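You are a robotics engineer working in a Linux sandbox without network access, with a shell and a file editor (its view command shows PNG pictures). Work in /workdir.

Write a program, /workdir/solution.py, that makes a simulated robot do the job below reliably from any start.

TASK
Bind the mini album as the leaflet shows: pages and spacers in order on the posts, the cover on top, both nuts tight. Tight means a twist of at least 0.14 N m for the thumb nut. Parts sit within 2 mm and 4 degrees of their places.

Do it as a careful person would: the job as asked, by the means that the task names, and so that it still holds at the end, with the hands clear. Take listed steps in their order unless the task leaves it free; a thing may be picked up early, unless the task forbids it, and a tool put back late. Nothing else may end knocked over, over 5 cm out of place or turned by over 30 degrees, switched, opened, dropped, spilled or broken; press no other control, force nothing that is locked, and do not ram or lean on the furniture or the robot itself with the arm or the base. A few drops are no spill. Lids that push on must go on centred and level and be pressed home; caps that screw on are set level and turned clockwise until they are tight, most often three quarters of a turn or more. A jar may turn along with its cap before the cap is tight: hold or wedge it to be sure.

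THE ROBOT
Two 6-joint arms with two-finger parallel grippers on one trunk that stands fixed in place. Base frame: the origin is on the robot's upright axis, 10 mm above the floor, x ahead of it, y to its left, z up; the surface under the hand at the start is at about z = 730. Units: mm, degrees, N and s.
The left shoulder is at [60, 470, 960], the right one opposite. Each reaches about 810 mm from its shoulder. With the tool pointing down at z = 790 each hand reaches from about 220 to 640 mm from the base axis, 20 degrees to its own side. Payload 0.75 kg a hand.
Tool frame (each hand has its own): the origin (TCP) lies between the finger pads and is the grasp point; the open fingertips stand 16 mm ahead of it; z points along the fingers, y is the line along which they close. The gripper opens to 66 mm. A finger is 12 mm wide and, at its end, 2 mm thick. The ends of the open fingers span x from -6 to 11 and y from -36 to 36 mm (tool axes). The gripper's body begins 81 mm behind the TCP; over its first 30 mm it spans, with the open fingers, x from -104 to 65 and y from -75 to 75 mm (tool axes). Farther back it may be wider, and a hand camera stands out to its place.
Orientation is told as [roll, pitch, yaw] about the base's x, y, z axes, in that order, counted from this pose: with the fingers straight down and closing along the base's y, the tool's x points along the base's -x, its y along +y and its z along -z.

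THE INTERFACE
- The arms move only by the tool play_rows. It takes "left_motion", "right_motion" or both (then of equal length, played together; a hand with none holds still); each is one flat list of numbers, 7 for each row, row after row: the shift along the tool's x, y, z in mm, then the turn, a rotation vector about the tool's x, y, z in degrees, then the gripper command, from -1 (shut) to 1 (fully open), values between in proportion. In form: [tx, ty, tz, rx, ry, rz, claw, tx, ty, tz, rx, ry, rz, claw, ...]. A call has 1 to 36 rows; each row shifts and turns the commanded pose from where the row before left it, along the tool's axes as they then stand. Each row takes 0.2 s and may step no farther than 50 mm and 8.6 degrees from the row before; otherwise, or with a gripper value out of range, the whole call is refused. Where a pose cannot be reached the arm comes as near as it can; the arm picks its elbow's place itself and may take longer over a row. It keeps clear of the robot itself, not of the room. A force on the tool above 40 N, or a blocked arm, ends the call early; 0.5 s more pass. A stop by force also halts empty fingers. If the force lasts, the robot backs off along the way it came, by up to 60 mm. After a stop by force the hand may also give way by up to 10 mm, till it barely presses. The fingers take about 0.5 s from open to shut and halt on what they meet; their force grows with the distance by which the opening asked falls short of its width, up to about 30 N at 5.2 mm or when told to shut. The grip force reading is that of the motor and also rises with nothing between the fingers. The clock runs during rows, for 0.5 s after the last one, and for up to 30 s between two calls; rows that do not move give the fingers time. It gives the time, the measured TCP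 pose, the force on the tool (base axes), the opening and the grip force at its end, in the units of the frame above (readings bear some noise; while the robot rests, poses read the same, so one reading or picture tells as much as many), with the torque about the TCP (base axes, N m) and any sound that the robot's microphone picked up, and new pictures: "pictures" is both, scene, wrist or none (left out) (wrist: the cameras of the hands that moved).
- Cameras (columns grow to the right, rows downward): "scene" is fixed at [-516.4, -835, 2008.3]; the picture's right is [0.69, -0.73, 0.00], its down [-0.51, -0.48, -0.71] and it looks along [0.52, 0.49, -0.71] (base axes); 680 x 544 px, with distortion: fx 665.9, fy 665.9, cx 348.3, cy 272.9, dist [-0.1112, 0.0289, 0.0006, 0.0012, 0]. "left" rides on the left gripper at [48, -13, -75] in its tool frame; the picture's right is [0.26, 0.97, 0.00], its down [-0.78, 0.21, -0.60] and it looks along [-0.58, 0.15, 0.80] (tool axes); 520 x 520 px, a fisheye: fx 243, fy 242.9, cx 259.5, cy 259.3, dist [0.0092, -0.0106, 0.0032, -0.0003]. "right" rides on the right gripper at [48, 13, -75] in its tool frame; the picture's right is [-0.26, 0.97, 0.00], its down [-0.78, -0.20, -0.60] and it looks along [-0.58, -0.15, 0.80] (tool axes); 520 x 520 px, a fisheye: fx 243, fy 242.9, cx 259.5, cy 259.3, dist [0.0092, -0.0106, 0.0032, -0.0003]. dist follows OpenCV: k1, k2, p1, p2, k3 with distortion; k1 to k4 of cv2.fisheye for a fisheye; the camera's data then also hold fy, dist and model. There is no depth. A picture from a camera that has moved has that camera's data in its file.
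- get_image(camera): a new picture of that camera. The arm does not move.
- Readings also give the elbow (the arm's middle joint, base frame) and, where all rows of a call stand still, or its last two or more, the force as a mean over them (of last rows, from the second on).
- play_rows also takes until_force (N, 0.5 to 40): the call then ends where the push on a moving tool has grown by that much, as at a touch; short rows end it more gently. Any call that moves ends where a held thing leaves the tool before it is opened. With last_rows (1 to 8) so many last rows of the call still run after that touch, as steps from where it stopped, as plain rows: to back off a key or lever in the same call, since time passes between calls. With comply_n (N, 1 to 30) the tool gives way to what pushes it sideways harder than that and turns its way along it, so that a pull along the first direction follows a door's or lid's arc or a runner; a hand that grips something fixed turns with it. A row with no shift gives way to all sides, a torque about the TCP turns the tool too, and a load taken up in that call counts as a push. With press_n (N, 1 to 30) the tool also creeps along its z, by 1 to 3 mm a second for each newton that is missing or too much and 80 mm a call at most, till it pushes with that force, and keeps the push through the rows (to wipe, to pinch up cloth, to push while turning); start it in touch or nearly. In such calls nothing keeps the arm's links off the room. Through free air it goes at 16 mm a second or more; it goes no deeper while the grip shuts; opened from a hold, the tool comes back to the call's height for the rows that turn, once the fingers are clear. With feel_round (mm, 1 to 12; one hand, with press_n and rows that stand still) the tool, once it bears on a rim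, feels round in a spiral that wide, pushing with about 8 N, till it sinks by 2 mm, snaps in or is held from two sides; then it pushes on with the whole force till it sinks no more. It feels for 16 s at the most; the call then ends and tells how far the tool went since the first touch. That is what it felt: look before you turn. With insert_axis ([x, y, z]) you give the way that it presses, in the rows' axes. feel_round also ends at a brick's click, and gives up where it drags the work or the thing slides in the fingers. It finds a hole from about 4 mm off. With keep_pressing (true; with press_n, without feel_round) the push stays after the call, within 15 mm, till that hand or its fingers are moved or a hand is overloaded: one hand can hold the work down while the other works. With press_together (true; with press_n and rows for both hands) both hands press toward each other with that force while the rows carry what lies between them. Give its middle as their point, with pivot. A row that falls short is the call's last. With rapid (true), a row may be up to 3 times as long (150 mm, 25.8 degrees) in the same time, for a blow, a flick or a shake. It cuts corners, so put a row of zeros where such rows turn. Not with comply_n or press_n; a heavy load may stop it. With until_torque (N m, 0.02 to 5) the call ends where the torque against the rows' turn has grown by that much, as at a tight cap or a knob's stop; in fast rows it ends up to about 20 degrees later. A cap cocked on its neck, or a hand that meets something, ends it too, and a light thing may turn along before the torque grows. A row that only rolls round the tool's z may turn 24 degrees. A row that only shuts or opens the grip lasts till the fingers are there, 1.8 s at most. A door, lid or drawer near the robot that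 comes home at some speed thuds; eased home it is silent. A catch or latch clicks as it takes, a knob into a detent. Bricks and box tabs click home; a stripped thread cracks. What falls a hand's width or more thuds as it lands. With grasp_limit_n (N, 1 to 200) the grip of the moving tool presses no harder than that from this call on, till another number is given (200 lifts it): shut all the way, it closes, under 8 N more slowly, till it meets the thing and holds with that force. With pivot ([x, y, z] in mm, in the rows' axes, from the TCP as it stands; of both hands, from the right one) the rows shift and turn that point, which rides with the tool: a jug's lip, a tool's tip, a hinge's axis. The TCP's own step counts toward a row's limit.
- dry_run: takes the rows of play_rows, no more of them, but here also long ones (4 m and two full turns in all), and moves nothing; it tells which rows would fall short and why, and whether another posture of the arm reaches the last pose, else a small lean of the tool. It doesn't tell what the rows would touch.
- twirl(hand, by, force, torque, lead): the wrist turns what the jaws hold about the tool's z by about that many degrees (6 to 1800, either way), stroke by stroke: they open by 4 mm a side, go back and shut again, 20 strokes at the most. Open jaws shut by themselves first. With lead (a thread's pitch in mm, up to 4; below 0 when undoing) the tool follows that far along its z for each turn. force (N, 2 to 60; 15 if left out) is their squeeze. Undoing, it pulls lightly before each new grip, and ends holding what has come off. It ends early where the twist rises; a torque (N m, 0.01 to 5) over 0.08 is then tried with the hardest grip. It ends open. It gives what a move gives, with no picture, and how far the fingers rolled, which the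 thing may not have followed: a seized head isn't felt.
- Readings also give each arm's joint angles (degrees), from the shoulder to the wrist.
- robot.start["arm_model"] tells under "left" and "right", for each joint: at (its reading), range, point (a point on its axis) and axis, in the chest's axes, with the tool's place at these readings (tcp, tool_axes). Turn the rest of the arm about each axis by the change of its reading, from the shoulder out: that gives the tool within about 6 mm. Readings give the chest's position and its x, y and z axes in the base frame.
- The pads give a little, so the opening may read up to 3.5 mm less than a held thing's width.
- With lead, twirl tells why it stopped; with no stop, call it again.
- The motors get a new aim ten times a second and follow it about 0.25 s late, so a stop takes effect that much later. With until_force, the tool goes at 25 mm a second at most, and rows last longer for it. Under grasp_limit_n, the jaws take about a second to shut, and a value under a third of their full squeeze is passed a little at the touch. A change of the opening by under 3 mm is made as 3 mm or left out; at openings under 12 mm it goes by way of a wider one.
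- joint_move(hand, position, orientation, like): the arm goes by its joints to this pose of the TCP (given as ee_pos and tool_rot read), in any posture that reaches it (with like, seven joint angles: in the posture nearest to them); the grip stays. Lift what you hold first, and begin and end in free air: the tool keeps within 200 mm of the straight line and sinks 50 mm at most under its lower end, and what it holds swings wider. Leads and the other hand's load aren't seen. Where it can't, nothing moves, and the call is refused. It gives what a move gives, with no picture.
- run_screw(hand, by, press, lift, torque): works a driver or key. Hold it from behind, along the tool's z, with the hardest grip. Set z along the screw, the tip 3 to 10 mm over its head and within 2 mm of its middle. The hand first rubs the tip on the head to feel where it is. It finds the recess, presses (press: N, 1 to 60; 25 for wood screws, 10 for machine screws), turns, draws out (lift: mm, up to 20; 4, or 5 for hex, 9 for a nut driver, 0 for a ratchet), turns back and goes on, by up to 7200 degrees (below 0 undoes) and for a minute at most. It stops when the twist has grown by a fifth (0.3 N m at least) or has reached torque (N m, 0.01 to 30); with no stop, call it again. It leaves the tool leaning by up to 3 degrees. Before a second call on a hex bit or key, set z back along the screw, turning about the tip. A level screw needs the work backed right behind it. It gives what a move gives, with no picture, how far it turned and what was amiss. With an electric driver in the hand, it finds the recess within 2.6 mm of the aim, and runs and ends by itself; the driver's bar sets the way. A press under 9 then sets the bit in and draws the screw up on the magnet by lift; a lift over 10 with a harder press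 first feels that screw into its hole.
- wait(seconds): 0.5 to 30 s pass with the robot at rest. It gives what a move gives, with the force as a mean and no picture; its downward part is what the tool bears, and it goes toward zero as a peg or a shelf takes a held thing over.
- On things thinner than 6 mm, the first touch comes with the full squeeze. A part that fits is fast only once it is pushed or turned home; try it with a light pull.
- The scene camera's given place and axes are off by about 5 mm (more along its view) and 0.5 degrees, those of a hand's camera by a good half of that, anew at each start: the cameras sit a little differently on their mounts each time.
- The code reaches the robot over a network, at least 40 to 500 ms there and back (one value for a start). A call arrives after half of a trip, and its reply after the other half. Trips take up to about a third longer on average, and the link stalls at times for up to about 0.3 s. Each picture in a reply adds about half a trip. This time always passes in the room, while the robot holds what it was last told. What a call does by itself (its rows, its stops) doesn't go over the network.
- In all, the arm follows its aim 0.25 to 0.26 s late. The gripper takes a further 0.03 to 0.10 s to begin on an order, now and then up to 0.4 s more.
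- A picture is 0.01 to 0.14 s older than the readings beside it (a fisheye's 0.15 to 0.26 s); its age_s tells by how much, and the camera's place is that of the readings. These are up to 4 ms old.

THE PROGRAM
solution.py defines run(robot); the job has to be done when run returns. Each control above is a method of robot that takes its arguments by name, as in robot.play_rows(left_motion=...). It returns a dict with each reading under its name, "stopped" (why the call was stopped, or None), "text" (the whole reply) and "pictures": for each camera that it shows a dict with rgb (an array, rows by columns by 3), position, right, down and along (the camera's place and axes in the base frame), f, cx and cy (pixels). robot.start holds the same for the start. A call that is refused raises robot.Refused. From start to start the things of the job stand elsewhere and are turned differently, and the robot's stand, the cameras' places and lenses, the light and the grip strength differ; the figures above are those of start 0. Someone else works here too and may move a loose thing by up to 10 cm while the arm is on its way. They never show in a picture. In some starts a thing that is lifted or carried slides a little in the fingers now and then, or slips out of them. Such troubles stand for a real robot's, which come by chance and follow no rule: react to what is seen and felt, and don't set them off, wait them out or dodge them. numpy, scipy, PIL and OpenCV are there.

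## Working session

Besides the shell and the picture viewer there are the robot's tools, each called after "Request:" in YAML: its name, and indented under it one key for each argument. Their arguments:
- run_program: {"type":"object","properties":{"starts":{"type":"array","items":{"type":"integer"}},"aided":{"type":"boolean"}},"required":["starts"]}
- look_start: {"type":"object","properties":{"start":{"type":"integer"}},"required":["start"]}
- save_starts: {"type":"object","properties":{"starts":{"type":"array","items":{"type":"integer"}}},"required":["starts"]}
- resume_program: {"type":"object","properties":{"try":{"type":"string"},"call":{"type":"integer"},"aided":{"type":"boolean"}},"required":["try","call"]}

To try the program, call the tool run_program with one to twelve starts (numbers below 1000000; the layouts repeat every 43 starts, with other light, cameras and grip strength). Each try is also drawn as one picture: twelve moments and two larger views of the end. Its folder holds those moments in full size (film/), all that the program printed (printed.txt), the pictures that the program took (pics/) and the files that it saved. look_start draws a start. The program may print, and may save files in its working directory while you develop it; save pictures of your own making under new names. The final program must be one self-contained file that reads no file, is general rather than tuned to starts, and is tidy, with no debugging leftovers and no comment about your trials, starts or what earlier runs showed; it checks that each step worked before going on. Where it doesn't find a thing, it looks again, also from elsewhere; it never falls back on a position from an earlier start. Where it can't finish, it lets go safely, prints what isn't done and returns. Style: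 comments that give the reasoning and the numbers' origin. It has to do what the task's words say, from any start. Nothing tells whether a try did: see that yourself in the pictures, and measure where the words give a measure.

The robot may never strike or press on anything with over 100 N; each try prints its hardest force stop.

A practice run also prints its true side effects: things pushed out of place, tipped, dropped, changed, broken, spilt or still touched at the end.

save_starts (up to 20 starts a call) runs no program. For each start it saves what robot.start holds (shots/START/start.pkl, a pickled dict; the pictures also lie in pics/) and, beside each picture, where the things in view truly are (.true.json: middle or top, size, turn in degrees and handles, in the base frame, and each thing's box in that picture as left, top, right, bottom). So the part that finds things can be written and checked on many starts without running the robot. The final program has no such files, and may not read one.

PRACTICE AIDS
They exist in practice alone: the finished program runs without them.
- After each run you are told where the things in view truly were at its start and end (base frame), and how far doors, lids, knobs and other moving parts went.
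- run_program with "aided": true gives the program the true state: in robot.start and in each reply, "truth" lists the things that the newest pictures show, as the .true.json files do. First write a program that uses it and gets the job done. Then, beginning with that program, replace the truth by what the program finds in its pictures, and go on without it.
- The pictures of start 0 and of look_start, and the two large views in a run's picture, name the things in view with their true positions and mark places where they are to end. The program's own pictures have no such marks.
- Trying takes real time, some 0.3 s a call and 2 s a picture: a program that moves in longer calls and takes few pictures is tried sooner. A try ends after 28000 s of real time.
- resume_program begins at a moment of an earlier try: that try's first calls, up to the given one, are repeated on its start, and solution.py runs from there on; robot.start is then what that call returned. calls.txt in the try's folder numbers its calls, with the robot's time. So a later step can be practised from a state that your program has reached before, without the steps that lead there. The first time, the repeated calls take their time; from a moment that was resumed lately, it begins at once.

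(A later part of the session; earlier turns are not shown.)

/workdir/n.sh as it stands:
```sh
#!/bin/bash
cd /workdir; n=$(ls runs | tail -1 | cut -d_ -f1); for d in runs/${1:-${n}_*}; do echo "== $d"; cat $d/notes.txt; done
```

```bash
cd /workdir; ./n.sh | grep -v '  held' | cut -c1-170 | head -120
```

```text
== runs/022_start2
[c3 v0] mat left 0.92 0.88 751.87 [433.33   0.52 744.75   0.18   1.24 -88.69]
[c5 v1] mat right 0.92 0.89 759.86 [422.18  -8.92 748.18  -0.64   0.92 -93.24]
[c5 v1]   locate back cover 0.91 0.85 81.17 [-0.2   0.24 -0.01  0.01 -0.   -0.01]
[c5 v1]   locate blue page 1.00 0.99 165.08 [ 0.09  0.04 -0.   -0.03  0.01 -0.07]
[c5 v1]   locate first spacer 1.00 0.98 96.11 [ 0.52 -0.24 -0.03  0.    0.   -0.06]
[c5 v1]   locate yellow page 0.99 0.97 178.24 [ 0.02  0.01  0.09 -0.01  0.    0.01]
[c5 v1]   locate second spacer 1.00 0.97 95.56 [ 0.13 -0.08 -0.02 -0.    0.   -0.07]
[c5 v1]   locate green page 0.99 0.98 156.08 [-0.1  -0.02  0.01 -0.02 -0.    0.  ]
[c5 v1]   locate front cover 1.00 0.99 138.77 [ 0.17  0.19  0.05  0.   -0.   -0.03]
[c5 v1]   spot [-221.97 -110.26    7.  ] 326.81 1.31
[c5 v1]   spot [ 200.15 -142.24    7.  ] 179.22 0.45
[c5 v1]   nuts [array([-221.97, -110.26,    7.  ])]
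[c5 v1]   spot [-221.55 -111.7     7.  ] 150.11 0.33
[c5 v1]   nuts [array([-221.97, -110.26,    7.  ])]
[c7 v2]   nuts [array([-221.97, -110.26,    7.  ])]
[c9 v3]   nuts [array([-221.97, -110.26,    7.  ])]
[c11 v4]   nuts [array([-221.97, -110.26,    7.  ])]
[c13 v5]   spot [ -20.96 -210.     -2.  ] 671.71 -0.69
[c13 v5]   spot [ -13.94 -237.82   -2.  ] 108.84 -0.80
[c13 v5]   nuts [array([-221.97, -110.26,    7.  ])]
[c15 v6]   nuts []
[c17 v7]   spot [ 200.31 -141.43    7.  ] 101.15 0.98
[c17 v7]   spot [  94.8  -208.28   -2.  ] 263.70 -0.72
[c17 v7]   nuts [array([ 200.31, -141.43,    7.  ])]
[c19 v8]   spot [-220.66 -111.35    7.  ] 363.05 1.40
[c19 v8]   nuts [array([ 200.31, -141.43,    7.  ]), array([-220.66, -111.35,    7.  ])]
[c19 v8] site [  -4. -130.    0.    0.    0.    0.] 527.41
[c19 v8] pick back cover right [ -2.88   0.    -1.67  25.05  -0.   178.25]
[c21 v9]   locate back cover 0.81 0.75 126.12 [ 0.36 -0.22  0.22  0.02  0.03 -0.12]
[c22 v10]   locate back cover 0.70 0.68 109.93 [-0.09 -0.1   0.12  0.03 -0.09  0.06]
[c23 v10]   at [  -3.22    0.67    2.47  -24.97    0.06 -178.21] [-5.3, -5.7, 5.9]
[c24 v10]   gap 48.60 27.40
[c29 v13]   locate back cover 0.77 0.73 118.91 [ 0.22  0.37  0.3   0.01  0.04 -0.1 ]
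[c29 v13] pick blue page right [ -3.    0.   -2.5   0.    0.  180. ]
[c30 v14]   locate blue page 0.95 0.93 218.00 [-0.04 -0.08  0.04  0.01 -0.04  0.04]
[c31 v15]   locate blue page 0.85 0.82 195.00 [ 0.    0.03 -0.08  0.01 -0.01  0.03]
[c32 v15]   at [  -4.3    -1.5    -3.45   -0.21   -0.78 -179.91] [0.5, -0.2, 3.2]
[c33 v15]   gap 48.80 26.90
[c35 v17]   album 0.79 0.87 [ 0.06  0.14  0.12 -0.06 -0.01  0.05] posts 0.97 [-0.    0.19  0.13]
[c38 v18]   hover 2 [ 0.06 -0.32  1.6   0.4  -0.3   0.27]
[c39 v19]  peck [-5.16 -4.87] [ 0.   -1.05 -5.1   0.29 -0.15  0.14] [2.2, 1.8, 3.5]
[c40 v19]   low [ 1.67 -0.4   6.75  0.4  -0.74  0.2 ] [-1.7, -3.7, 3.1]
[c42 v20]   album 0.85 0.81 [-0.17  0.08  0.02  0.06 -0.03  0.08] posts 0.64 [ 0.01  0.14 -0.07]
[c42 v20] LAYER blue page 0.83 [-0.08 -0.1  -0.1   0.96 -0.15  0.05]
[c42 v20] pick first spacer right [ -3.    0.   -2.5   0.    0.  180. ]
[c43 v21]   locate first spacer 0.83 0.79 96.00 [-0.46  0.07 -0.08 -0.    0.01  0.03]
[c44 v22]   locate first spacer 0.67 0.61 77.98 [-0.02  0.06 -0.13 -0.   -0.01  0.01]
[c44 v22]   locate first spacer 0.68 0.62 78.99 [-0.03  0.02 -0.25 -0.78  0.03  0.04]
[c44 v22] Traceback (most recent call last):
  File "solution.py", line 1394, in run
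    try: _run(Spy(robot))
         ~~~~^^^^^^^^^^^^
  File "solution.py", line 1352, in run
    for p in s.parts[1:]: s.add_layer(p)
                          ~~~~~~~~~~~^^^
  File "solution.py", line 1330, in add_layer
    self.pick(arm, part, grasp)
    ~~~~~~~~~^^^^^^^^^^^^^^^^^^
  File "solution.py", line 1232, in pick
    raise Trouble(f"the {part.name} is not where it was")
<run_path>.Trouble: the first spacer is not where it was

[c44 v22] cpu 3.50
```

```bash
cd /workdir && ls -la . src dev && cat mk.sh n.sh && wc -l src/*.py
```

```text
.:
total 112
drwxr-xr-x  9 agent agent  4096 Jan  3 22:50 .
drwxr-xr-x 22 root  root   4096 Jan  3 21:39 ..
drwxr-xr-x  2 agent agent  4096 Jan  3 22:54 __pycache__
drwxr-xr-x  2 agent agent  4096 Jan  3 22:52 dev
-rwxr-xr-x  1 agent agent   253 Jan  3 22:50 mk.sh
-rwxr-xr-x  1 agent agent   131 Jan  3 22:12 n.sh
drwxr-xr-x  2 agent agent  4096 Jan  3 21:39 pics
drwxr-xr-x 33 agent agent  4096 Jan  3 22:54 runs
drwxr-xr-x 32 agent agent  4096 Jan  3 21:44 shots
-rw-r--r--  1 agent agent 68454 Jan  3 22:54 solution.py
drwxr-xr-x  2 agent agent  4096 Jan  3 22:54 src
drwxr-xr-x  3 agent agent  4096 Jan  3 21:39 start0

dev:
total 260156
drwxr-xr-x 2 agent agent      4096 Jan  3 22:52 .
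drwxr-xr-x 9 agent agent      4096 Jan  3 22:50 ..
-rw-r--r-- 1 agent agent   1466464 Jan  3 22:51 a.png
-rw-r--r-- 1 agent agent   1801335 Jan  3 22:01 b.png
-rw-r--r-- 1 agent agent      1965 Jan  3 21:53 base0.py
-rw-r--r-- 1 agent agent     14939 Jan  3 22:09 col.pkl
-rw-r--r-- 1 agent agent      1635 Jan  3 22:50 lib.py
-rw-r--r-- 1 agent agent   3047088 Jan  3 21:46 m0.png
-rw-r--r-- 1 agent agent   2244714 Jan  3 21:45 m1.png
-rw-r--r-- 1 agent agent       666 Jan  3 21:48 mont.py
-rw-r--r-- 1 agent agent       638 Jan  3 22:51 nutdraw.py
-rw-r--r-- 1 agent agent 154260685 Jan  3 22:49 nutviews.pkl
-rw-r--r-- 1 agent agent   2656006 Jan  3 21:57 o0.png
-rw-r--r-- 1 agent agent   2259987 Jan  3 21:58 o20.png
-rw-r--r-- 1 agent agent    443333 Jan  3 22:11 o22.png
-rw-r--r-- 1 agent agent   2401204 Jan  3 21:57 o5.png
-rw-r--r-- 1 agent agent   2312357 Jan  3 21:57 o6.png
-rw-r--r-- 1 agent agent     54363 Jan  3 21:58 poses1.pkl
-rw-r--r-- 1 agent agent    182011 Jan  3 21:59 poses2.pkl
-rw-r--r-- 1 agent agent       937 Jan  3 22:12 show.py
-rw-r--r-- 1 agent agent      2308 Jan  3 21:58 t10.py
-rw-r--r-- 1 agent agent      1601 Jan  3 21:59 t11.py
-rw-r--r-- 1 agent agent      1908 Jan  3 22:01 t12.py
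-rw-r--r-- 1 agent agent       961 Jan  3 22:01 t13.py
-rw-r--r-- 1 agent agent       415 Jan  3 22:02 t14.py
-rw-r--r-- 1 agent agent      1178 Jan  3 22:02 t15.py
-rw-r--r-- 1 agent agent      3250 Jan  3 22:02 t16.py
-rw-r--r-- 1 agent agent       919 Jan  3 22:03 t17.py
-rw-r--r-- 1 agent agent      1883 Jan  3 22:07 t18.py
-rw-r--r-- 1 agent agent       882 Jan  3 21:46 t3.py
-rw-r--r-- 1 agent agent      1467 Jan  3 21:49 t4.py
-rw-r--r-- 1 agent agent       896 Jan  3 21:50 t5.py
-rw-r--r-- 1 agent agent      1213 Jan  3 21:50 t6.py
-rw-r--r-- 1 agent agent       571 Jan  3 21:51 t7.py
-rw-r--r-- 1 agent agent      1718 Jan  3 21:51 t8.py
-rw-r--r-- 1 agent agent       843 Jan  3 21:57 t9.py
-rw-r--r-- 1 agent agent       959 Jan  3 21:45 tab.py
-rw-r--r-- 1 agent agent       845 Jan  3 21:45 tab2.py
-rw-r--r-- 1 agent agent      1122 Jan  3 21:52 tab3.py
-rw-r--r-- 1 agent agent  93030622 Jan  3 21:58 tex.pkl
-rw-r--r-- 1 agent agent       596 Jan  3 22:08 u1.py
-rw-r--r-- 1 agent agent      1766 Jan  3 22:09 u2.py
-rw-r--r-- 1 agent agent       257 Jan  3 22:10 u3.py
-rw-r--r-- 1 agent agent      1092 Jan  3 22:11 u4.py
-rw-r--r-- 1 agent agent      1054 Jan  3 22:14 u5.py
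-rw-r--r-- 1 agent agent      1035 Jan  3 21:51 v0.py
-rw-r--r-- 1 agent agent      6119 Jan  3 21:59 v1.py
-rw-r--r-- 1 agent agent       827 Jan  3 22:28 w1.py
-rw-r--r-- 1 agent agent      1182 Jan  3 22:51 w10.py
-rw-r--r-- 1 agent agent      1061 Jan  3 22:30 w2.py
-rw-r--r-- 1 agent agent      1444 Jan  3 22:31 w3.py
-rw-r--r-- 1 agent agent       853 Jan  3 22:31 w4.py
-rw-r--r-- 1 agent agent       864 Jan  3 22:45 w5.py
-rw-r--r-- 1 agent agent      1600 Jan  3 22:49 w6.py
-rw-r--r-- 1 agent agent       929 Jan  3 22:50 w7.py
-rw-r--r-- 1 agent agent       560 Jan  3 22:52 w8.py
-rw-r--r-- 1 agent agent       435 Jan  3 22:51 w9.py
-rw-r--r-- 1 agent agent      2046 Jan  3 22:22 x1.py
-rw-r--r-- 1 agent agent       349 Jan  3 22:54 x2.py
-rw-r--r-- 1 agent agent      3438 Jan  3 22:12 x_base.py

src:
total 92
drwxr-xr-x 2 agent agent  4096 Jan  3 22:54 .
drwxr-xr-x 9 agent agent  4096 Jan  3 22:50 ..
-rw-r--r-- 1 agent agent  1803 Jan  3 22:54 a_geom.py
-rw-r--r-- 1 agent agent  6820 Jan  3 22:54 b_kit.py
-rw-r--r-- 1 agent agent 16627 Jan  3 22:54 c_vision.py
-rw-r--r-- 1 agent agent  6970 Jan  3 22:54 d_nut.py
-rw-r--r-- 1 agent agent 15289 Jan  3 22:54 e_arm.py
-rw-r--r-- 1 agent agent  9824 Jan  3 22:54 f_bench.py
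-rw-r--r-- 1 agent agent  8499 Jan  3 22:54 g_job.py
-rw-r--r-- 1 agent agent  2273 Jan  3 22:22 z_dev.py
#!/bin/bash
# usage: mk.sh [extra files]  -> dev build ; mk.sh final
cd /workdir
if [ "$1" = final ]; then cat src/[a-y]*.py | grep -v '^ *note(' > solution.py; else cat src/[a-y]*.py "$@" src/z_dev.py > solution.py; fi
python -m py_compile solution.py
#!/bin/bash
cd /workdir; n=$(ls runs | tail -1 | cut -d_ -f1); for d in runs/${1:-${n}_*}; do echo "== $d"; cat $d/notes.txt; done
   83 src/a_geom.py
  141 src/b_kit.py
  319 src/c_vision.py
  135 src/d_nut.py
  291 src/e_arm.py
  195 src/f_bench.py
  180 src/g_job.py
   45 src/z_dev.py
 1389 total
```

```bash
cd /workdir && cat src/a_geom.py src/b_kit.py
```

```text
from itertools import chain

import cv2
import numpy as np
from scipy.ndimage import gaussian_filter1d, map_coordinates
from scipy.spatial.transform import Rotation

inv, norm = np.linalg.inv, np.linalg.norm
UP = np.array([0.0, 0.0, 1.0])


# ---------------------------------------------------------------- poses (4 x 4; mm, degrees)

def pose(x=0.0, y=0.0, z=0.0, turn=(0.0, 0.0, 0.0)):
    m = np.eye(4)
    m[:3, :3] = cv2.Rodrigues(np.radians(np.asarray(turn, float)))[0]
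    m[:3, 3] = x, y, z
    return m


def rot_x(a):
    return pose(turn=(a, 0, 0))


def rot_y(a):
    return pose(turn=(0, a, 0))


def rot_z(a):
    return pose(turn=(0, 0, a))


def from_six(v):
    return pose(*v[:3], turn=v[3:])


def to_six(m):
    return np.r_[m[:3, 3], Rotation.from_matrix(m[:3, :3]).as_rotvec(degrees=True)]


def apply(m, points):
    return np.asarray(points, float) @ m[:3, :3].T + m[:3, 3]


def yaw_of(m):
    return np.degrees(np.arctan2(m[1, 0], m[0, 0]))


def tilt_of(m):
    return np.degrees(np.arccos(np.clip(m[2, 2], -1, 1)))


def wrap(a):
    return (a + 180) % 360 - 180


def unit(v):
    return v / np.maximum(norm(v, axis=-1, keepdims=True), 1e-9)


def raised(m, height):
    return pose(z=height) @ m


def levelled(m, z):
    return pose(m[0, 3], m[1, 3], z) @ rot_z(yaw_of(m))


def frame(origin, z, y):
    """The pose with this z axis and a y axis as near to the given one as it can be."""
    m, x = pose(*origin), unit(np.cross(y, z))
    m[:3, :3] = np.c_[x, np.cross(z, x), z]
    return m


def box(low, high):
    return np.array([[x, y, z] for x in (low[0], high[0]) for y in (low[1], high[1])
                     for z in (low[2], high[2])], float)


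def apart(a, b):
    """The distance between two poses, seen from above."""
    return norm(a[:2, 3] - b[:2, 3])


# ---------------------------------------------------------------- the kit
# Sizes and colours are those of the kit's parts as measured in pictures of them.
# Mat frame: origin in the middle of the mat's top, x to the robot's right, y away from it.
# A part's frame: origin in the middle of its underside, x along it, y toward its holes.

COLOUR = dict(mat=(95, 129, 118), pad=(176, 192, 191), table=(222, 189, 149),
              blue=(120, 166, 210), yellow=(235, 201, 88), green=(135, 215, 132),
              brown=(167, 130, 86), cream=(228, 214, 188), red=(215, 84, 110),
              white=(235, 232, 215))
MAT_HALF, MAT_THICK, GRID_STEP = np.array([300.0, 165.0]), 9.0, 25.4
PAD_MIDDLE, PAD_HALF, PAD_TOP = np.array([0.0, 60.0]), np.array([100.0, 55.0]), 8.0
LENGTH, THICK = 160.0, 3.0
HOLE_X, HOLE_Y, HOLE_R = 55.0, 18.0, 3.0
POST_R, POST_TOP = 2.5, 30.7
PHOTO_X = (-50.67, 0.0, 50.67)
NUT_R, NUT_TOP = 10.0, 14.0
NUT_PROFILE = ((0.0, 5.8), (3.7, 9.75), (12.5, 9.75), (14.0, 8.8))      # height and radius of its rims

# A shape is an array of edge points.  Its columns: place, direction (the named colour lies to the
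# left of it), that colour, the height of the wall under the edge, and the kind of edge.
XYZ, ALONG, RGB, WALL, KIND = slice(0, 3), slice(3, 6), slice(6, 9), 9, 10
VIVID, PALE, LINE, SHINY = range(4)


def edge(a, b, z, colour, wall=0.0, step=4.0, kind=None):
    a, b = np.array(a, float), np.array(b, float)
    n = max(2, int(norm(b - a) / step) + 1)
    if kind is None:
        kind = PALE if colour in ("cream", "white") else VIVID
    rest = [z, *unit(b - a), 0, *COLOUR[colour], wall, kind]
    return np.c_[np.linspace(a, b, n), np.tile(rest, (n, 1))]


def outline(middle, half, z, colour, wall=0.0, corner=4.0, step=4.0):
    """The four sides of a rectangle, without its corners."""
    (x0, y0), (x1, y1), c = np.subtract(middle, half), np.add(middle, half), corner
    sides = (((x0 + c, y0), (x1 - c, y0)), ((x1, y0 + c), (x1, y1 - c)),
             ((x1 - c, y1), (x0 + c, y1)), ((x0, y1 - c), (x0, y0 + c)))
    return np.vstack([edge(a, b, z, colour, wall, step) for a, b in sides])


def hole_rims(y, colour):
    a = np.radians(np.arange(0, 360, 22.5))
    rest = np.tile([0, *COLOUR[colour], THICK, VIVID], (len(a), 1))
    return np.vstack([np.c_[x + HOLE_R * np.cos(a), y + HOLE_R * np.sin(a), 0 * a + THICK,
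                            np.sin(a), -np.cos(a), rest] for x in (-HOLE_X, HOLE_X)])


def moved(m, shape):
    shape = shape.copy()
    shape[:, XYZ], shape[:, ALONG] = apply(m, shape[:, XYZ]), shape[:, ALONG] @ m[:3, :3].T
    return shape


class Part:
    """A cover, page or spacer: how it looks, where the kit keeps it, and where it was last seen."""

    def __init__(self, name, colour, slot, width=50.0, tab=None, photo=0.0):
        self.name, self.colour, self.width, self.tab = name, colour, width, tab
        self.half = np.array([LENGTH, width]) / 2
        self.hole_y = HOLE_Y if width > 20 else 0.0
        self.slot = self.pose = pose(*slot, PAD_TOP)
        self.bodies = [box((*-self.half, 0), (*self.half, THICK + photo))]
        rim = outline((0, 0), self.half, THICK, colour, THICK, 3.0)
        if name == "back cover":
            pieces = [rim]
            self.bodies += [box((x - POST_R, HOLE_Y - POST_R, 0), (x + POST_R, HOLE_Y + POST_R, POST_TOP))
                            for x in (-HOLE_X, HOLE_X)]
        elif name == "front cover":                     # its spine band begins at y = 11
            rim[rim[:, 1] > 11, RGB], rim[rim[:, 1] > 11, KIND] = COLOUR["red"], VIVID
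            pieces = [rim, edge((-78, 11), (78, 11), THICK, "red"), hole_rims(HOLE_Y, "red")]
        elif tab is None:
            pieces = [rim, hole_rims(0.0, colour)]
        else:                                           # a 40 x 7 tab and three 40 x 27 photos
            pieces = [rim[(rim[:, 1] > -24.9) | (abs(rim[:, 0] - tab) > 22)],
                      edge((tab - 16, -32), (tab + 16, -32), THICK, colour, THICK),
                      hole_rims(HOLE_Y, colour)]
            pieces += [outline((x, -7.5), (20, 13.5), THICK + photo, "white", photo, 2.0)
                       for x in PHOTO_X]
            self.bodies.append(box((tab - 20, -32, 0), (tab + 20, -25, THICK)))
        self.shape = np.vstack(pieces)


class Nut:
    """A thumb nut.  Its frame: origin at the mouth of its hole, z toward its closed top."""

    name, bodies = "thumb nut", [box((-NUT_R, -NUT_R, 0), (NUT_R, NUT_R, NUT_TOP))]

    def __init__(self, middle):
        self.set(middle, UP)

    def set(self, middle, axis):
        self.pose = frame(middle - axis * NUT_TOP / 2, axis, np.cross(axis, [0.8, 0.6, 1e-3]))

    @property
    def middle(self):
        return apply(self.pose, UP * NUT_TOP / 2)


def post_outlines(eye, foot):
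    """The silhouettes of the back cover's posts above the height `foot`, seen from `eye`."""
    rows = []
    for x in (-HOLE_X, HOLE_X):
        away = np.arctan2(HOLE_Y - eye[1], x - eye[0])
        for a in np.radians(np.linspace(-90, 90, 9)):
            c, s = np.cos(away + a), np.sin(away + a)
            place = [x + POST_R * c, HOLE_Y + POST_R * s]
            if abs(a) < 1.5:
                rows.append(place + [POST_TOP - 0.4, -s, c, 0])
            else:
                rows += [place + [z, 0, 0, -np.sign(a)] for z in np.linspace(foot + 1, POST_TOP - 1.5, 12)]
    return np.c_[rows, np.tile([*COLOUR["yellow"], 0, SHINY], (len(rows), 1))]


def kit_parts():
    """The back cover, then the layers in the order that the leaflet shows."""
    return [Part("back cover", "cream", (0, 60)),
            Part("blue page", "blue", (205, 110), tab=PHOTO_X[2], photo=3.0),
            Part("first spacer", "brown", (205, -60), width=14.0),
            Part("yellow page", "yellow", (-205, 20), tab=PHOTO_X[1], photo=3.0),
            Part("second spacer", "brown", (-205, -60), width=14.0),
            Part("green page", "green", (-205, 110), tab=PHOTO_X[0]),
            Part("front cover", "cream", (205, 20))]


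def grid_lines():
    """The mat's printed grid, at three points for each square, none of them at a crossing."""
    third = GRID_STEP / 3
    x, y = 33.5 * third, 18.5 * third
    ends = [((GRID_STEP * i, -y), (GRID_STEP * i, y)) for i in range(-11, 12)]
    ends += [((-x, GRID_STEP * i), (x, GRID_STEP * i)) for i in range(-6, 7)]
    lines = np.vstack([edge(a, b, 0, "mat", 0, third - 1e-6, LINE) for a, b in ends])
    return lines[(abs(lines[:, :2] - PAD_MIDDLE) > PAD_HALF + 6).any(1)]


MAT_RIMS = np.vstack([outline((0, 0), MAT_HALF, 0, "mat", MAT_THICK, 12, 8),
                      outline(PAD_MIDDLE, PAD_HALF, PAD_TOP, "pad", PAD_TOP, 7, 6)])
MAT_SHAPE = np.vstack([MAT_RIMS, grid_lines()])
KIT_SHAPE = np.vstack([MAT_RIMS] + [moved(p.slot, p.shape) for p in kit_parts()])
```

```bash
cd /workdir && cat src/c_vision.py
```

```text
# ---------------------------------------------------------------- pictures and edge fitting

# One finger's outline as the hand camera sees it, in the tip frame (see Arm) with its pad at y = 0,
# and two boxes' worth of points that cover the finger and its knuckle.
FINGER_OUTLINE = np.array([[-16.3, 20.8, 42.7], [-7.8, 0.5, -1.3], [1.8, 0, 0.2], [23.3, 5.8, 59.7]])
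FINGER_BODY = (np.vstack([FINGER_OUTLINE, [[-16.3, 2, 42.7], [23.3, 45, 59.7]]]),
               np.array([[x, y, z] for x, z in ((-20, 42), (-29, 45), (-33, 60), (-25, 85), (30, 62))
                         for y in (4, 28)]))


class View:
    """A hand camera's picture.  `hand` and `mat` take the tip and mat frames to the camera's."""

    def __init__(self, picture, gap, hand):
        self.lens = picture
        self.rgb = picture["rgb"].astype(np.float32)
        self.soft = cv2.GaussianBlur(self.rgb, (0, 0), 0.7)
        self.gap, self.hand, self.mat = gap, hand, None
        self.clear = np.zeros(self.rgb.shape[:2], np.uint8)       # where the room can be seen
        cv2.circle(self.clear, (int(picture["cx"]), int(picture["cy"])), 256, 1, -1)
        self.clear[430:] = 0
        for sign in (1, -1):
            for body in FINGER_BODY:
                self.hide(apply(hand, (body + [0, gap / 2, 0]) * [1, sign, 1]))

    def hide(self, corners):
        """Mark what lies behind a convex body (corners in the camera's frame) as not in view."""
        share = np.linspace(0, 1, 7)[:, None, None, None]
        points = self.project(corners[:, None] * share + corners[None] * (1 - share))
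        cv2.fillConvexPoly(self.clear, cv2.convexHull(points.reshape(-1, 2).astype(np.int32)), 0)

    def project(self, points):
        lens, k = self.lens, self.lens["dist"]
        r = np.hypot(points[..., 0], points[..., 1]) + 1e-9
        t = np.arctan2(r, points[..., 2])
        t2 = np.minimum(t * t, 2.5)
        d = t * (1 + t2 * (k[0] + t2 * (k[1] + t2 * (k[2] + t2 * k[3])))) / r
        return np.stack([lens["cx"] + lens["f"] * d * points[..., 0],
                         lens["cy"] + lens["fy"] * d * points[..., 1]], -1)

    def shows(self, pixels):
        ij = np.clip(np.rint(pixels).astype(int), 0, len(self.clear) - 1)
        return self.clear[ij[..., 1], ij[..., 0]] > 0


def sample(image, pixels, mode=cv2.INTER_LINEAR):
    return cv2.remap(image, pixels.astype(np.float32), None, mode, borderMode=cv2.BORDER_REPLICATE)


def log_colour(rgb):
    """Logarithms of a colour with some grey mixed in, which calms its darkest channel."""
    rgb = np.asarray(rgb, np.float32)
    return np.log(rgb + rgb @ np.full((3, 1), 0.1, np.float32) + 4)


def likeness(rgb, colour):
    """0..1: how well pixels match a colour.

    Shade and exposure scale a colour, gloss makes it paler, and the cameras' casts are about 0.05
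    in these units.  A channel at the top of its range may truly be higher.
    """
    own, third = log_colour(colour), np.full((3, 1), 1 / 3, np.float32)
    d, full = log_colour(rgb) - own, rgb > 243
    d = np.where(full, np.maximum(d, np.where(full, d.max(-1)[..., None], d).min(-1)[..., None]), d)
    light, hue = d @ third, own - own @ third
    more = np.clip(((d * hue) @ third) / ((hue * hue) @ third), -0.3, 0.7)
    miss = (np.square(d - light - more * hue) @ third) * 3
    return (np.exp(-miss / 0.12 ** 2) * np.clip(np.minimum(light + 1.8, 2.4 - 3 * light) / 0.5, 0, 1))[..., 0]


class Trace:
    """A shape's visible points in a view, and how each moves across its edge with the pose."""

    def __init__(self, view, seen, shape, pivot, masked=True):
        points = apply(seen, shape[:, XYZ])
        pixels = view.project(points)
        keep = view.shows(pixels) if masked else np.ones(len(shape), bool)
        points, self.pixels, self.shape, self.view = points[keep], pixels[keep], shape[keep], view
        along = view.project(points + 0.1 * self.shape[:, ALONG] @ seen[:3, :3].T) - self.pixels
        self.weight = np.minimum(norm(along, axis=1) * 10, 1)     # far points crowd together
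        self.along = unit(along)
        self.normal = np.c_[-self.along[:, 1], self.along[:, 0]]
        shift = np.stack([((view.project(points + 0.1 * seen[:3, k]) - self.pixels)
                           * self.normal).sum(1) * 10 for k in range(3)], 1)
        line = self.shape[:, KIND] == LINE                        # and far lines are too thin to show
        self.weight[line] *= np.minimum(norm(shift[line, :2], axis=1) / 1.2, 1) ** 2
        self.slope = np.c_[shift, np.radians(np.cross(self.shape[:, XYZ] - pivot, shift))]
        self.wall = np.maximum(-shift[:, 2] * self.shape[:, WALL], 0)      # its height in pixels

    def across(self, steps):
        return self.pixels[:, None] + self.normal[:, None] * steps[None, :, None]

    def profiles(self, reach):
        """Colours across each edge in quarter pixels, from reach + 2 inside to as far outside."""
        steps = np.arange(-reach - 2, reach + 2.01, 0.25)
        rows = [sample(self.view.rgb, self.across(steps) + self.along[:, None] * k, cv2.INTER_CUBIC)
                for k in (-1.5, 0, 1.5)]
        return steps[8:-8], np.maximum(np.mean(rows, 0), 0)


def nudged(seen, step, pivot):
    return seen @ pose(*pivot) @ from_six(step) @ pose(*-pivot)


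def peaks(strength, steps, k=None):
    """Each row's highest point: its index, its place between the samples, and its height."""
    k = strength.argmax(1) if k is None else k
    inner = (k > 0) & (k < len(steps) - 1)
    k, i = np.clip(k, 1, len(steps) - 2), np.arange(len(k))
    a, b, c = strength[i, k - 1], strength[i, k], strength[i, k + 1]
    between = np.clip(0.125 * (a - c) / np.minimum(a - 2 * b + c, -1e-6), -0.2, 0.2)
    return k, steps[k] + between, b * inner


def best_shift(score, slope, spread):
    """The pose change that puts most points on high scores (a cross-entropy search)."""
    random, reach = np.random.default_rng(0), score.shape[1] // 2
    mean, cov, rows = np.zeros(6), np.diag(np.square(spread) + 1e-9), np.arange(len(score))
    for turn in range(9):
        tries = random.multivariate_normal(mean, cov, 1200 if turn < 2 else 300)
        offsets = tries @ slope.T
        blurred = gaussian_filter1d(score, max(0.7, np.median(offsets.std(0)) / 4), 1, mode="constant")
        blurred[:, [0, -1]] = 0
        total = blurred[rows, np.clip(np.rint(offsets).astype(int) + reach, 0, 2 * reach)].sum(1)
        best = tries[np.argsort(-total)[:35]]
        mean, cov = best.mean(0), np.cov(best.T) * 1.3
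    return mean


def rough_fit(view, seen, shape, spread, pivot=np.zeros(3), reach=40):
    """Bring a shape to within a pixel or two from as far off as `reach` pixels."""
    trace = Trace(view, seen, shape, pivot)
    if len(trace.pixels) < 12:
        return seen
    rgb = sample(view.soft, trace.across(np.arange(-reach - 2, reach + 3)))
    like, log = likeness(rgb, trace.shape[:, None, RGB]), log_colour(rgb)
    contrast = np.tanh(norm(log[:, 3:-1] - log[:, 1:-3], axis=-1) / 0.3) ** 2
    score = like[:, :-4] * (1 - 0.7 * like[:, 4:] * (trace.shape[:, [KIND]] == VIVID)) * contrast
    grey, line = log.mean(-1), trace.shape[:, KIND] == LINE
    ridge = np.clip((grey[:, 2:-2] - np.maximum(grey[:, :-4], grey[:, 4:])) / 0.04, 0, 1)
    score[line] = (ridge * like[:, :-4] * like[:, 4:])[line]
    return nudged(seen, best_shift(score * trace.weight[:, None], trace.slope, spread), pivot)


def find_edges(trace, reach):
    """How many pixels outside its expected place each edge point lies, and whether it is there."""
    steps, rgb = trace.profiles(reach)
    grey, line, i = rgb.mean(-1), trace.shape[:, KIND] == LINE, np.arange(len(rgb))
    strength = norm(rgb[:, 11:-5] - rgb[:, 5:-11], axis=-1)
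    strength[line] = (grey[:, 8:-8] - (grey[:, 2:-14] + grey[:, 14:-2]) / 2)[line]
    k, offset, height = peaks(gaussian_filter1d(strength, 1, axis=1, mode="nearest"), steps)
    inside, outside = (likeness(rgb[i, j], trace.shape[:, RGB]) > 0.15 for j in (k, k + 16))
    ridge = outside & (height > 1.5) & (abs(grey[i, k] - grey[i, k + 16]) < 2 * height + 2)
    return offset, (inside | (trace.shape[:, KIND] == SHINY)) & np.where(line, ridge, height > 10)


class Fit:
    """A shape's pose in a view to a fraction of a pixel, from a guess that is a few pixels off.

    seen: the pose; share: how much of what should be in view was found; cov: the pose's
    covariance (mm and degrees, about the pivot).  `spread` is how far the guess is trusted.
    """

    def __init__(self, view, seen, shape, spread, pivot=np.zeros(3), reaches=(4, 2.5, 2)):
        self.seen, self.share, self.least, self.count = seen, 0.0, 0.0, 0.0
        self.cov = np.diag(np.square(spread) + 1e-9)
        trust, total = np.diag(1 / (np.r_[spread, 0.3] ** 2 + 1e-9)), np.zeros(7)
        for reach in reaches:
            trace = Trace(view, self.seen, shape, pivot)
            if len(trace.pixels) < 12:
                return
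            offset, there = find_edges(trace, reach)
            # The seventh unknown: bright things look a little larger than they are.
            slope = np.c_[trace.slope, trace.shape[:, KIND] != LINE]
            sure = there * trace.weight * np.where(trace.wall > 0.3, 0.25, 1) / 0.4 ** 2
            step = np.zeros(7)
            for leeway in reach / np.array([2, 3, 4, 4]):
                miss = offset - slope @ step
                foot = np.where(miss > trace.wall / 2, trace.wall, 0)   # a wall's top or its foot
                foot = np.where(trace.wall < 1.5, trace.wall / 3, foot)
                weight = sure / (1 + ((miss - foot) / leeway) ** 2) ** 2
                normal = slope.T @ (slope * weight[:, None]) + trust
                step = np.linalg.solve(normal, slope.T @ (weight * (offset - foot)) - trust @ total)
            total[:6] += step[:6]
            self.seen = nudged(self.seen, step[:6], pivot)
        self.trace, self.miss = trace, offset - slope @ step
        self.found = there & (self.miss > -0.7) & (self.miss < 0.7 + trace.wall)
        self.count = trace.weight @ self.found
        self.share, self.cov = self.count / trace.weight.sum(), inv(normal)[:6, :6]
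        ways = trace.weight * trace.shape[:, ALONG][:, :2].T ** 2
        self.least = ((ways @ self.found + 0.5) / (ways.sum(1) + 1)).min()


def fit_fingers(view, hand):
    """Where the camera sits on the hand, from the black fingers' outline; None if that is unclear."""
    shape = []
    for sign in (1, -1):
        corners = (FINGER_OUTLINE + [0, view.gap / 2, 0]) * [1, sign, 1]
        for a, b, span in zip(corners, corners[1:], ((0.25, 0.93, 16), (0.3, 0.75, 5), (0.08, 0.7, 16))):
            shape += [np.r_[a + s * (b - a), sign * unit(b - a), np.zeros(5)] for s in np.linspace(*span)]
    shape, spread = np.array(shape), np.array([3, 3, 3.5, 0.25, 0.25, 0.25, 0.2])
    total = np.zeros(7)
    for reach in (24, 4, 2, 2):
        trace = Trace(view, hand @ from_six(total[:6]), shape, np.zeros(3), masked=False)
        steps, rgb = trace.profiles(reach)
        grey = rgb.mean(-1)
        rise = gaussian_filter1d(grey[:, 11:-5] - grey[:, 5:-11], 1, axis=1)
        if reach > 4:
            score = np.clip(rise / 20, 0, 1) * np.clip((75 - grey[:, :-16]) / 30, 0, 1)
            total[:6] = best_shift(score[:, ::4], trace.slope, spread[:6] * [1, 1, 1, 0, 0, 0])
            continue
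        k, offset, height = peaks(rise, steps)
        there = (height > 8) & (grey[np.arange(len(k)), k] < 75)
        slope, step = np.c_[trace.slope, np.ones(len(k))], np.zeros(7)
        offset = offset - total[6]
        for leeway in reach / np.array([2, 3, 5, 5]):
            weight = there / (1 + ((offset - slope @ step) / leeway) ** 2) ** 2 / 0.3 ** 2
            step = np.linalg.solve(slope.T @ (slope * weight[:, None]) + np.diag(spread ** -2),
                                   slope.T @ (weight * offset) - total / spread ** 2)
        total += step
    clear = np.mean(there & (abs(offset - slope @ step) < 0.5)) > 0.7
    return total[:6] if clear else None


def flat_view(view, seen, xs, ys, z):
    """The view laid flat onto a level plane: its colours, and where they are in view."""
    x, y = np.meshgrid(xs, ys)
    pixels = view.project(apply(seen, np.stack([x, y, 0 * x + z], -1)))
    return sample(view.soft, pixels), view.shows(pixels)


def turned(image, angle):
    middle = (np.array(image.shape[1::-1]) - 1) / 2
    return cv2.warpAffine(image, cv2.getRotationMatrix2D(tuple(middle), -angle, 1), image.shape[1::-1])


def best_places(maps, layouts, yaws, count, apart):
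    """Where turned layouts match their maps best: (score, column, row, yaw), `apart` cells apart."""
    scores = np.array([sum(cv2.filter2D(image.astype(np.float32), -1, turned(layout.astype(np.float32), yaw),
                                        borderType=cv2.BORDER_CONSTANT)
                           for image, layout in zip(maps, layouts)) for yaw in yaws])
    top, places = scores.max(0), []
    for _ in range(count):
        _, score, _, (i, j) = cv2.minMaxLoc(top)
        places.append((score, i, j, yaws[scores[:, j, i].argmax()]))
        cv2.circle(top, (i, j), apart, -1e9, -1)
    return places


def find_mat(view, base):
    """The mat's fit in a view, with no guess but the table's height (base: base frame to camera)."""
    cell, height = 8.0, 748.0
    xs, ys = np.arange(-100, 1000, cell), np.arange(-700, 700, cell)
    rgb, shown = flat_view(view, base, xs, ys, height)
    place = np.stack(np.meshgrid(*[np.arange(-47, 48) * cell] * 2), -1)

    def patch(middle, half, margin):
        out = (abs(place - middle) - half).max(-1)
        return (out < 0) * 1.5 - (out < margin) * 0.5

    layout = {"mat": 0.15 * patch((0, 0), MAT_HALF, 40)}
    for part in kit_parts():
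        mark = patch(part.slot[:2, 3], part.half, 25)
        layout["mat"][mark > 0] = -0.15
        if part.tab is not None:
            layout[part.colour] = mark
    maps = [likeness(rgb, COLOUR[colour]) * shown for colour in layout]
    fits = []
    for _, i, j, yaw in best_places(maps, list(layout.values()), range(-150, -29, 6), 3, 5):
        seen = base @ pose(xs[i], ys[j], height) @ rot_z(yaw)
        for spread, reach in (((12, 12, 20, 4, 4, 4), 45), ((6, 6, 8, 1.5, 1.5, 1.5), 20)):
            seen = rough_fit(view, seen, KIT_SHAPE[::2], spread, reach=reach)
        fits.append(Fit(view, seen, KIT_SHAPE, (20, 20, 20, 5, 5, 5)))
    return max(fits, key=lambda fit: fit.share * fit.count)


def fit_part(view, part, guess, spread):
    """A part's fit from a guess of its pose in the camera's frame and how far off that may be."""
    shape = part.shape
    if part.name == "back cover":
        shape = np.vstack([shape, post_outlines(inv(guess)[:3, 3], THICK)])
    leeway = np.maximum(spread, (3, 3, 0.2, 0.1, 0.1, 2))
    fit = Fit(view, guess, shape, leeway)
    if fit.least < 0.75:
        fit = max(fit, Fit(view, rough_fit(view, guess, part.shape, spread), shape, leeway),
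                  key=lambda f: f.count * f.least)
    return fit


def find_part(view, part, others):
    """The best fit of a part anywhere on or beside the mat, but not where the `others` lie."""
    cell = 3.0
    xs, ys = np.arange(-420, 420, cell), np.arange(-230, 240, cell)
    rgb, shown = flat_view(view, view.mat, xs, ys, 7)
    out = (abs(np.stack(np.meshgrid(*[np.arange(-33, 34) * cell] * 2), -1)) - part.half).max(-1)
    like = likeness(rgb, COLOUR[part.colour]) * shown
    for other in others:
        corners = (apply(other.pose, other.bodies[0])[:, :2] - [xs[0], ys[0]]) / cell
        if other.colour == part.colour:
            cv2.fillConvexPoly(like, cv2.convexHull(np.rint(corners).astype(np.int32)), 0)
    fits = []
    for _, i, j, yaw in best_places([like], [(out < 0) * 1.7 - (out < 10) * 0.7], range(0, 180, 5), 4, 12):
        for z in (0, PAD_TOP):
            for flip in (0, 180):
                guess = view.mat @ pose(xs[i], ys[j], z) @ rot_z(yaw + flip)
                fits.append(fit_part(view, part, guess, (5, 5, 2, 2, 1, 3)))
    return max(fits, key=lambda fit: fit.count * fit.share * fit.least)


def held_part(view, part, guess):
    """A held part's pose in the tip frame.  It may have slid along the pads or swung between them."""
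    for spread in ((1.5, 1, 1.5, 2, 3, 1), (8, 1, 4, 3, 12, 1)):
        fit = fit_part(view, part, view.hand @ guess, spread)
        note('  held', fit.share, fit.least, to_six(inv(view.hand @ guess) @ fit.seen))
        if fit.share > 0.55 and fit.least > 0.4:
            return inv(view.hand) @ fit.seen
    raise Trouble(f"the {part.name} is not seen in the fingers")
```

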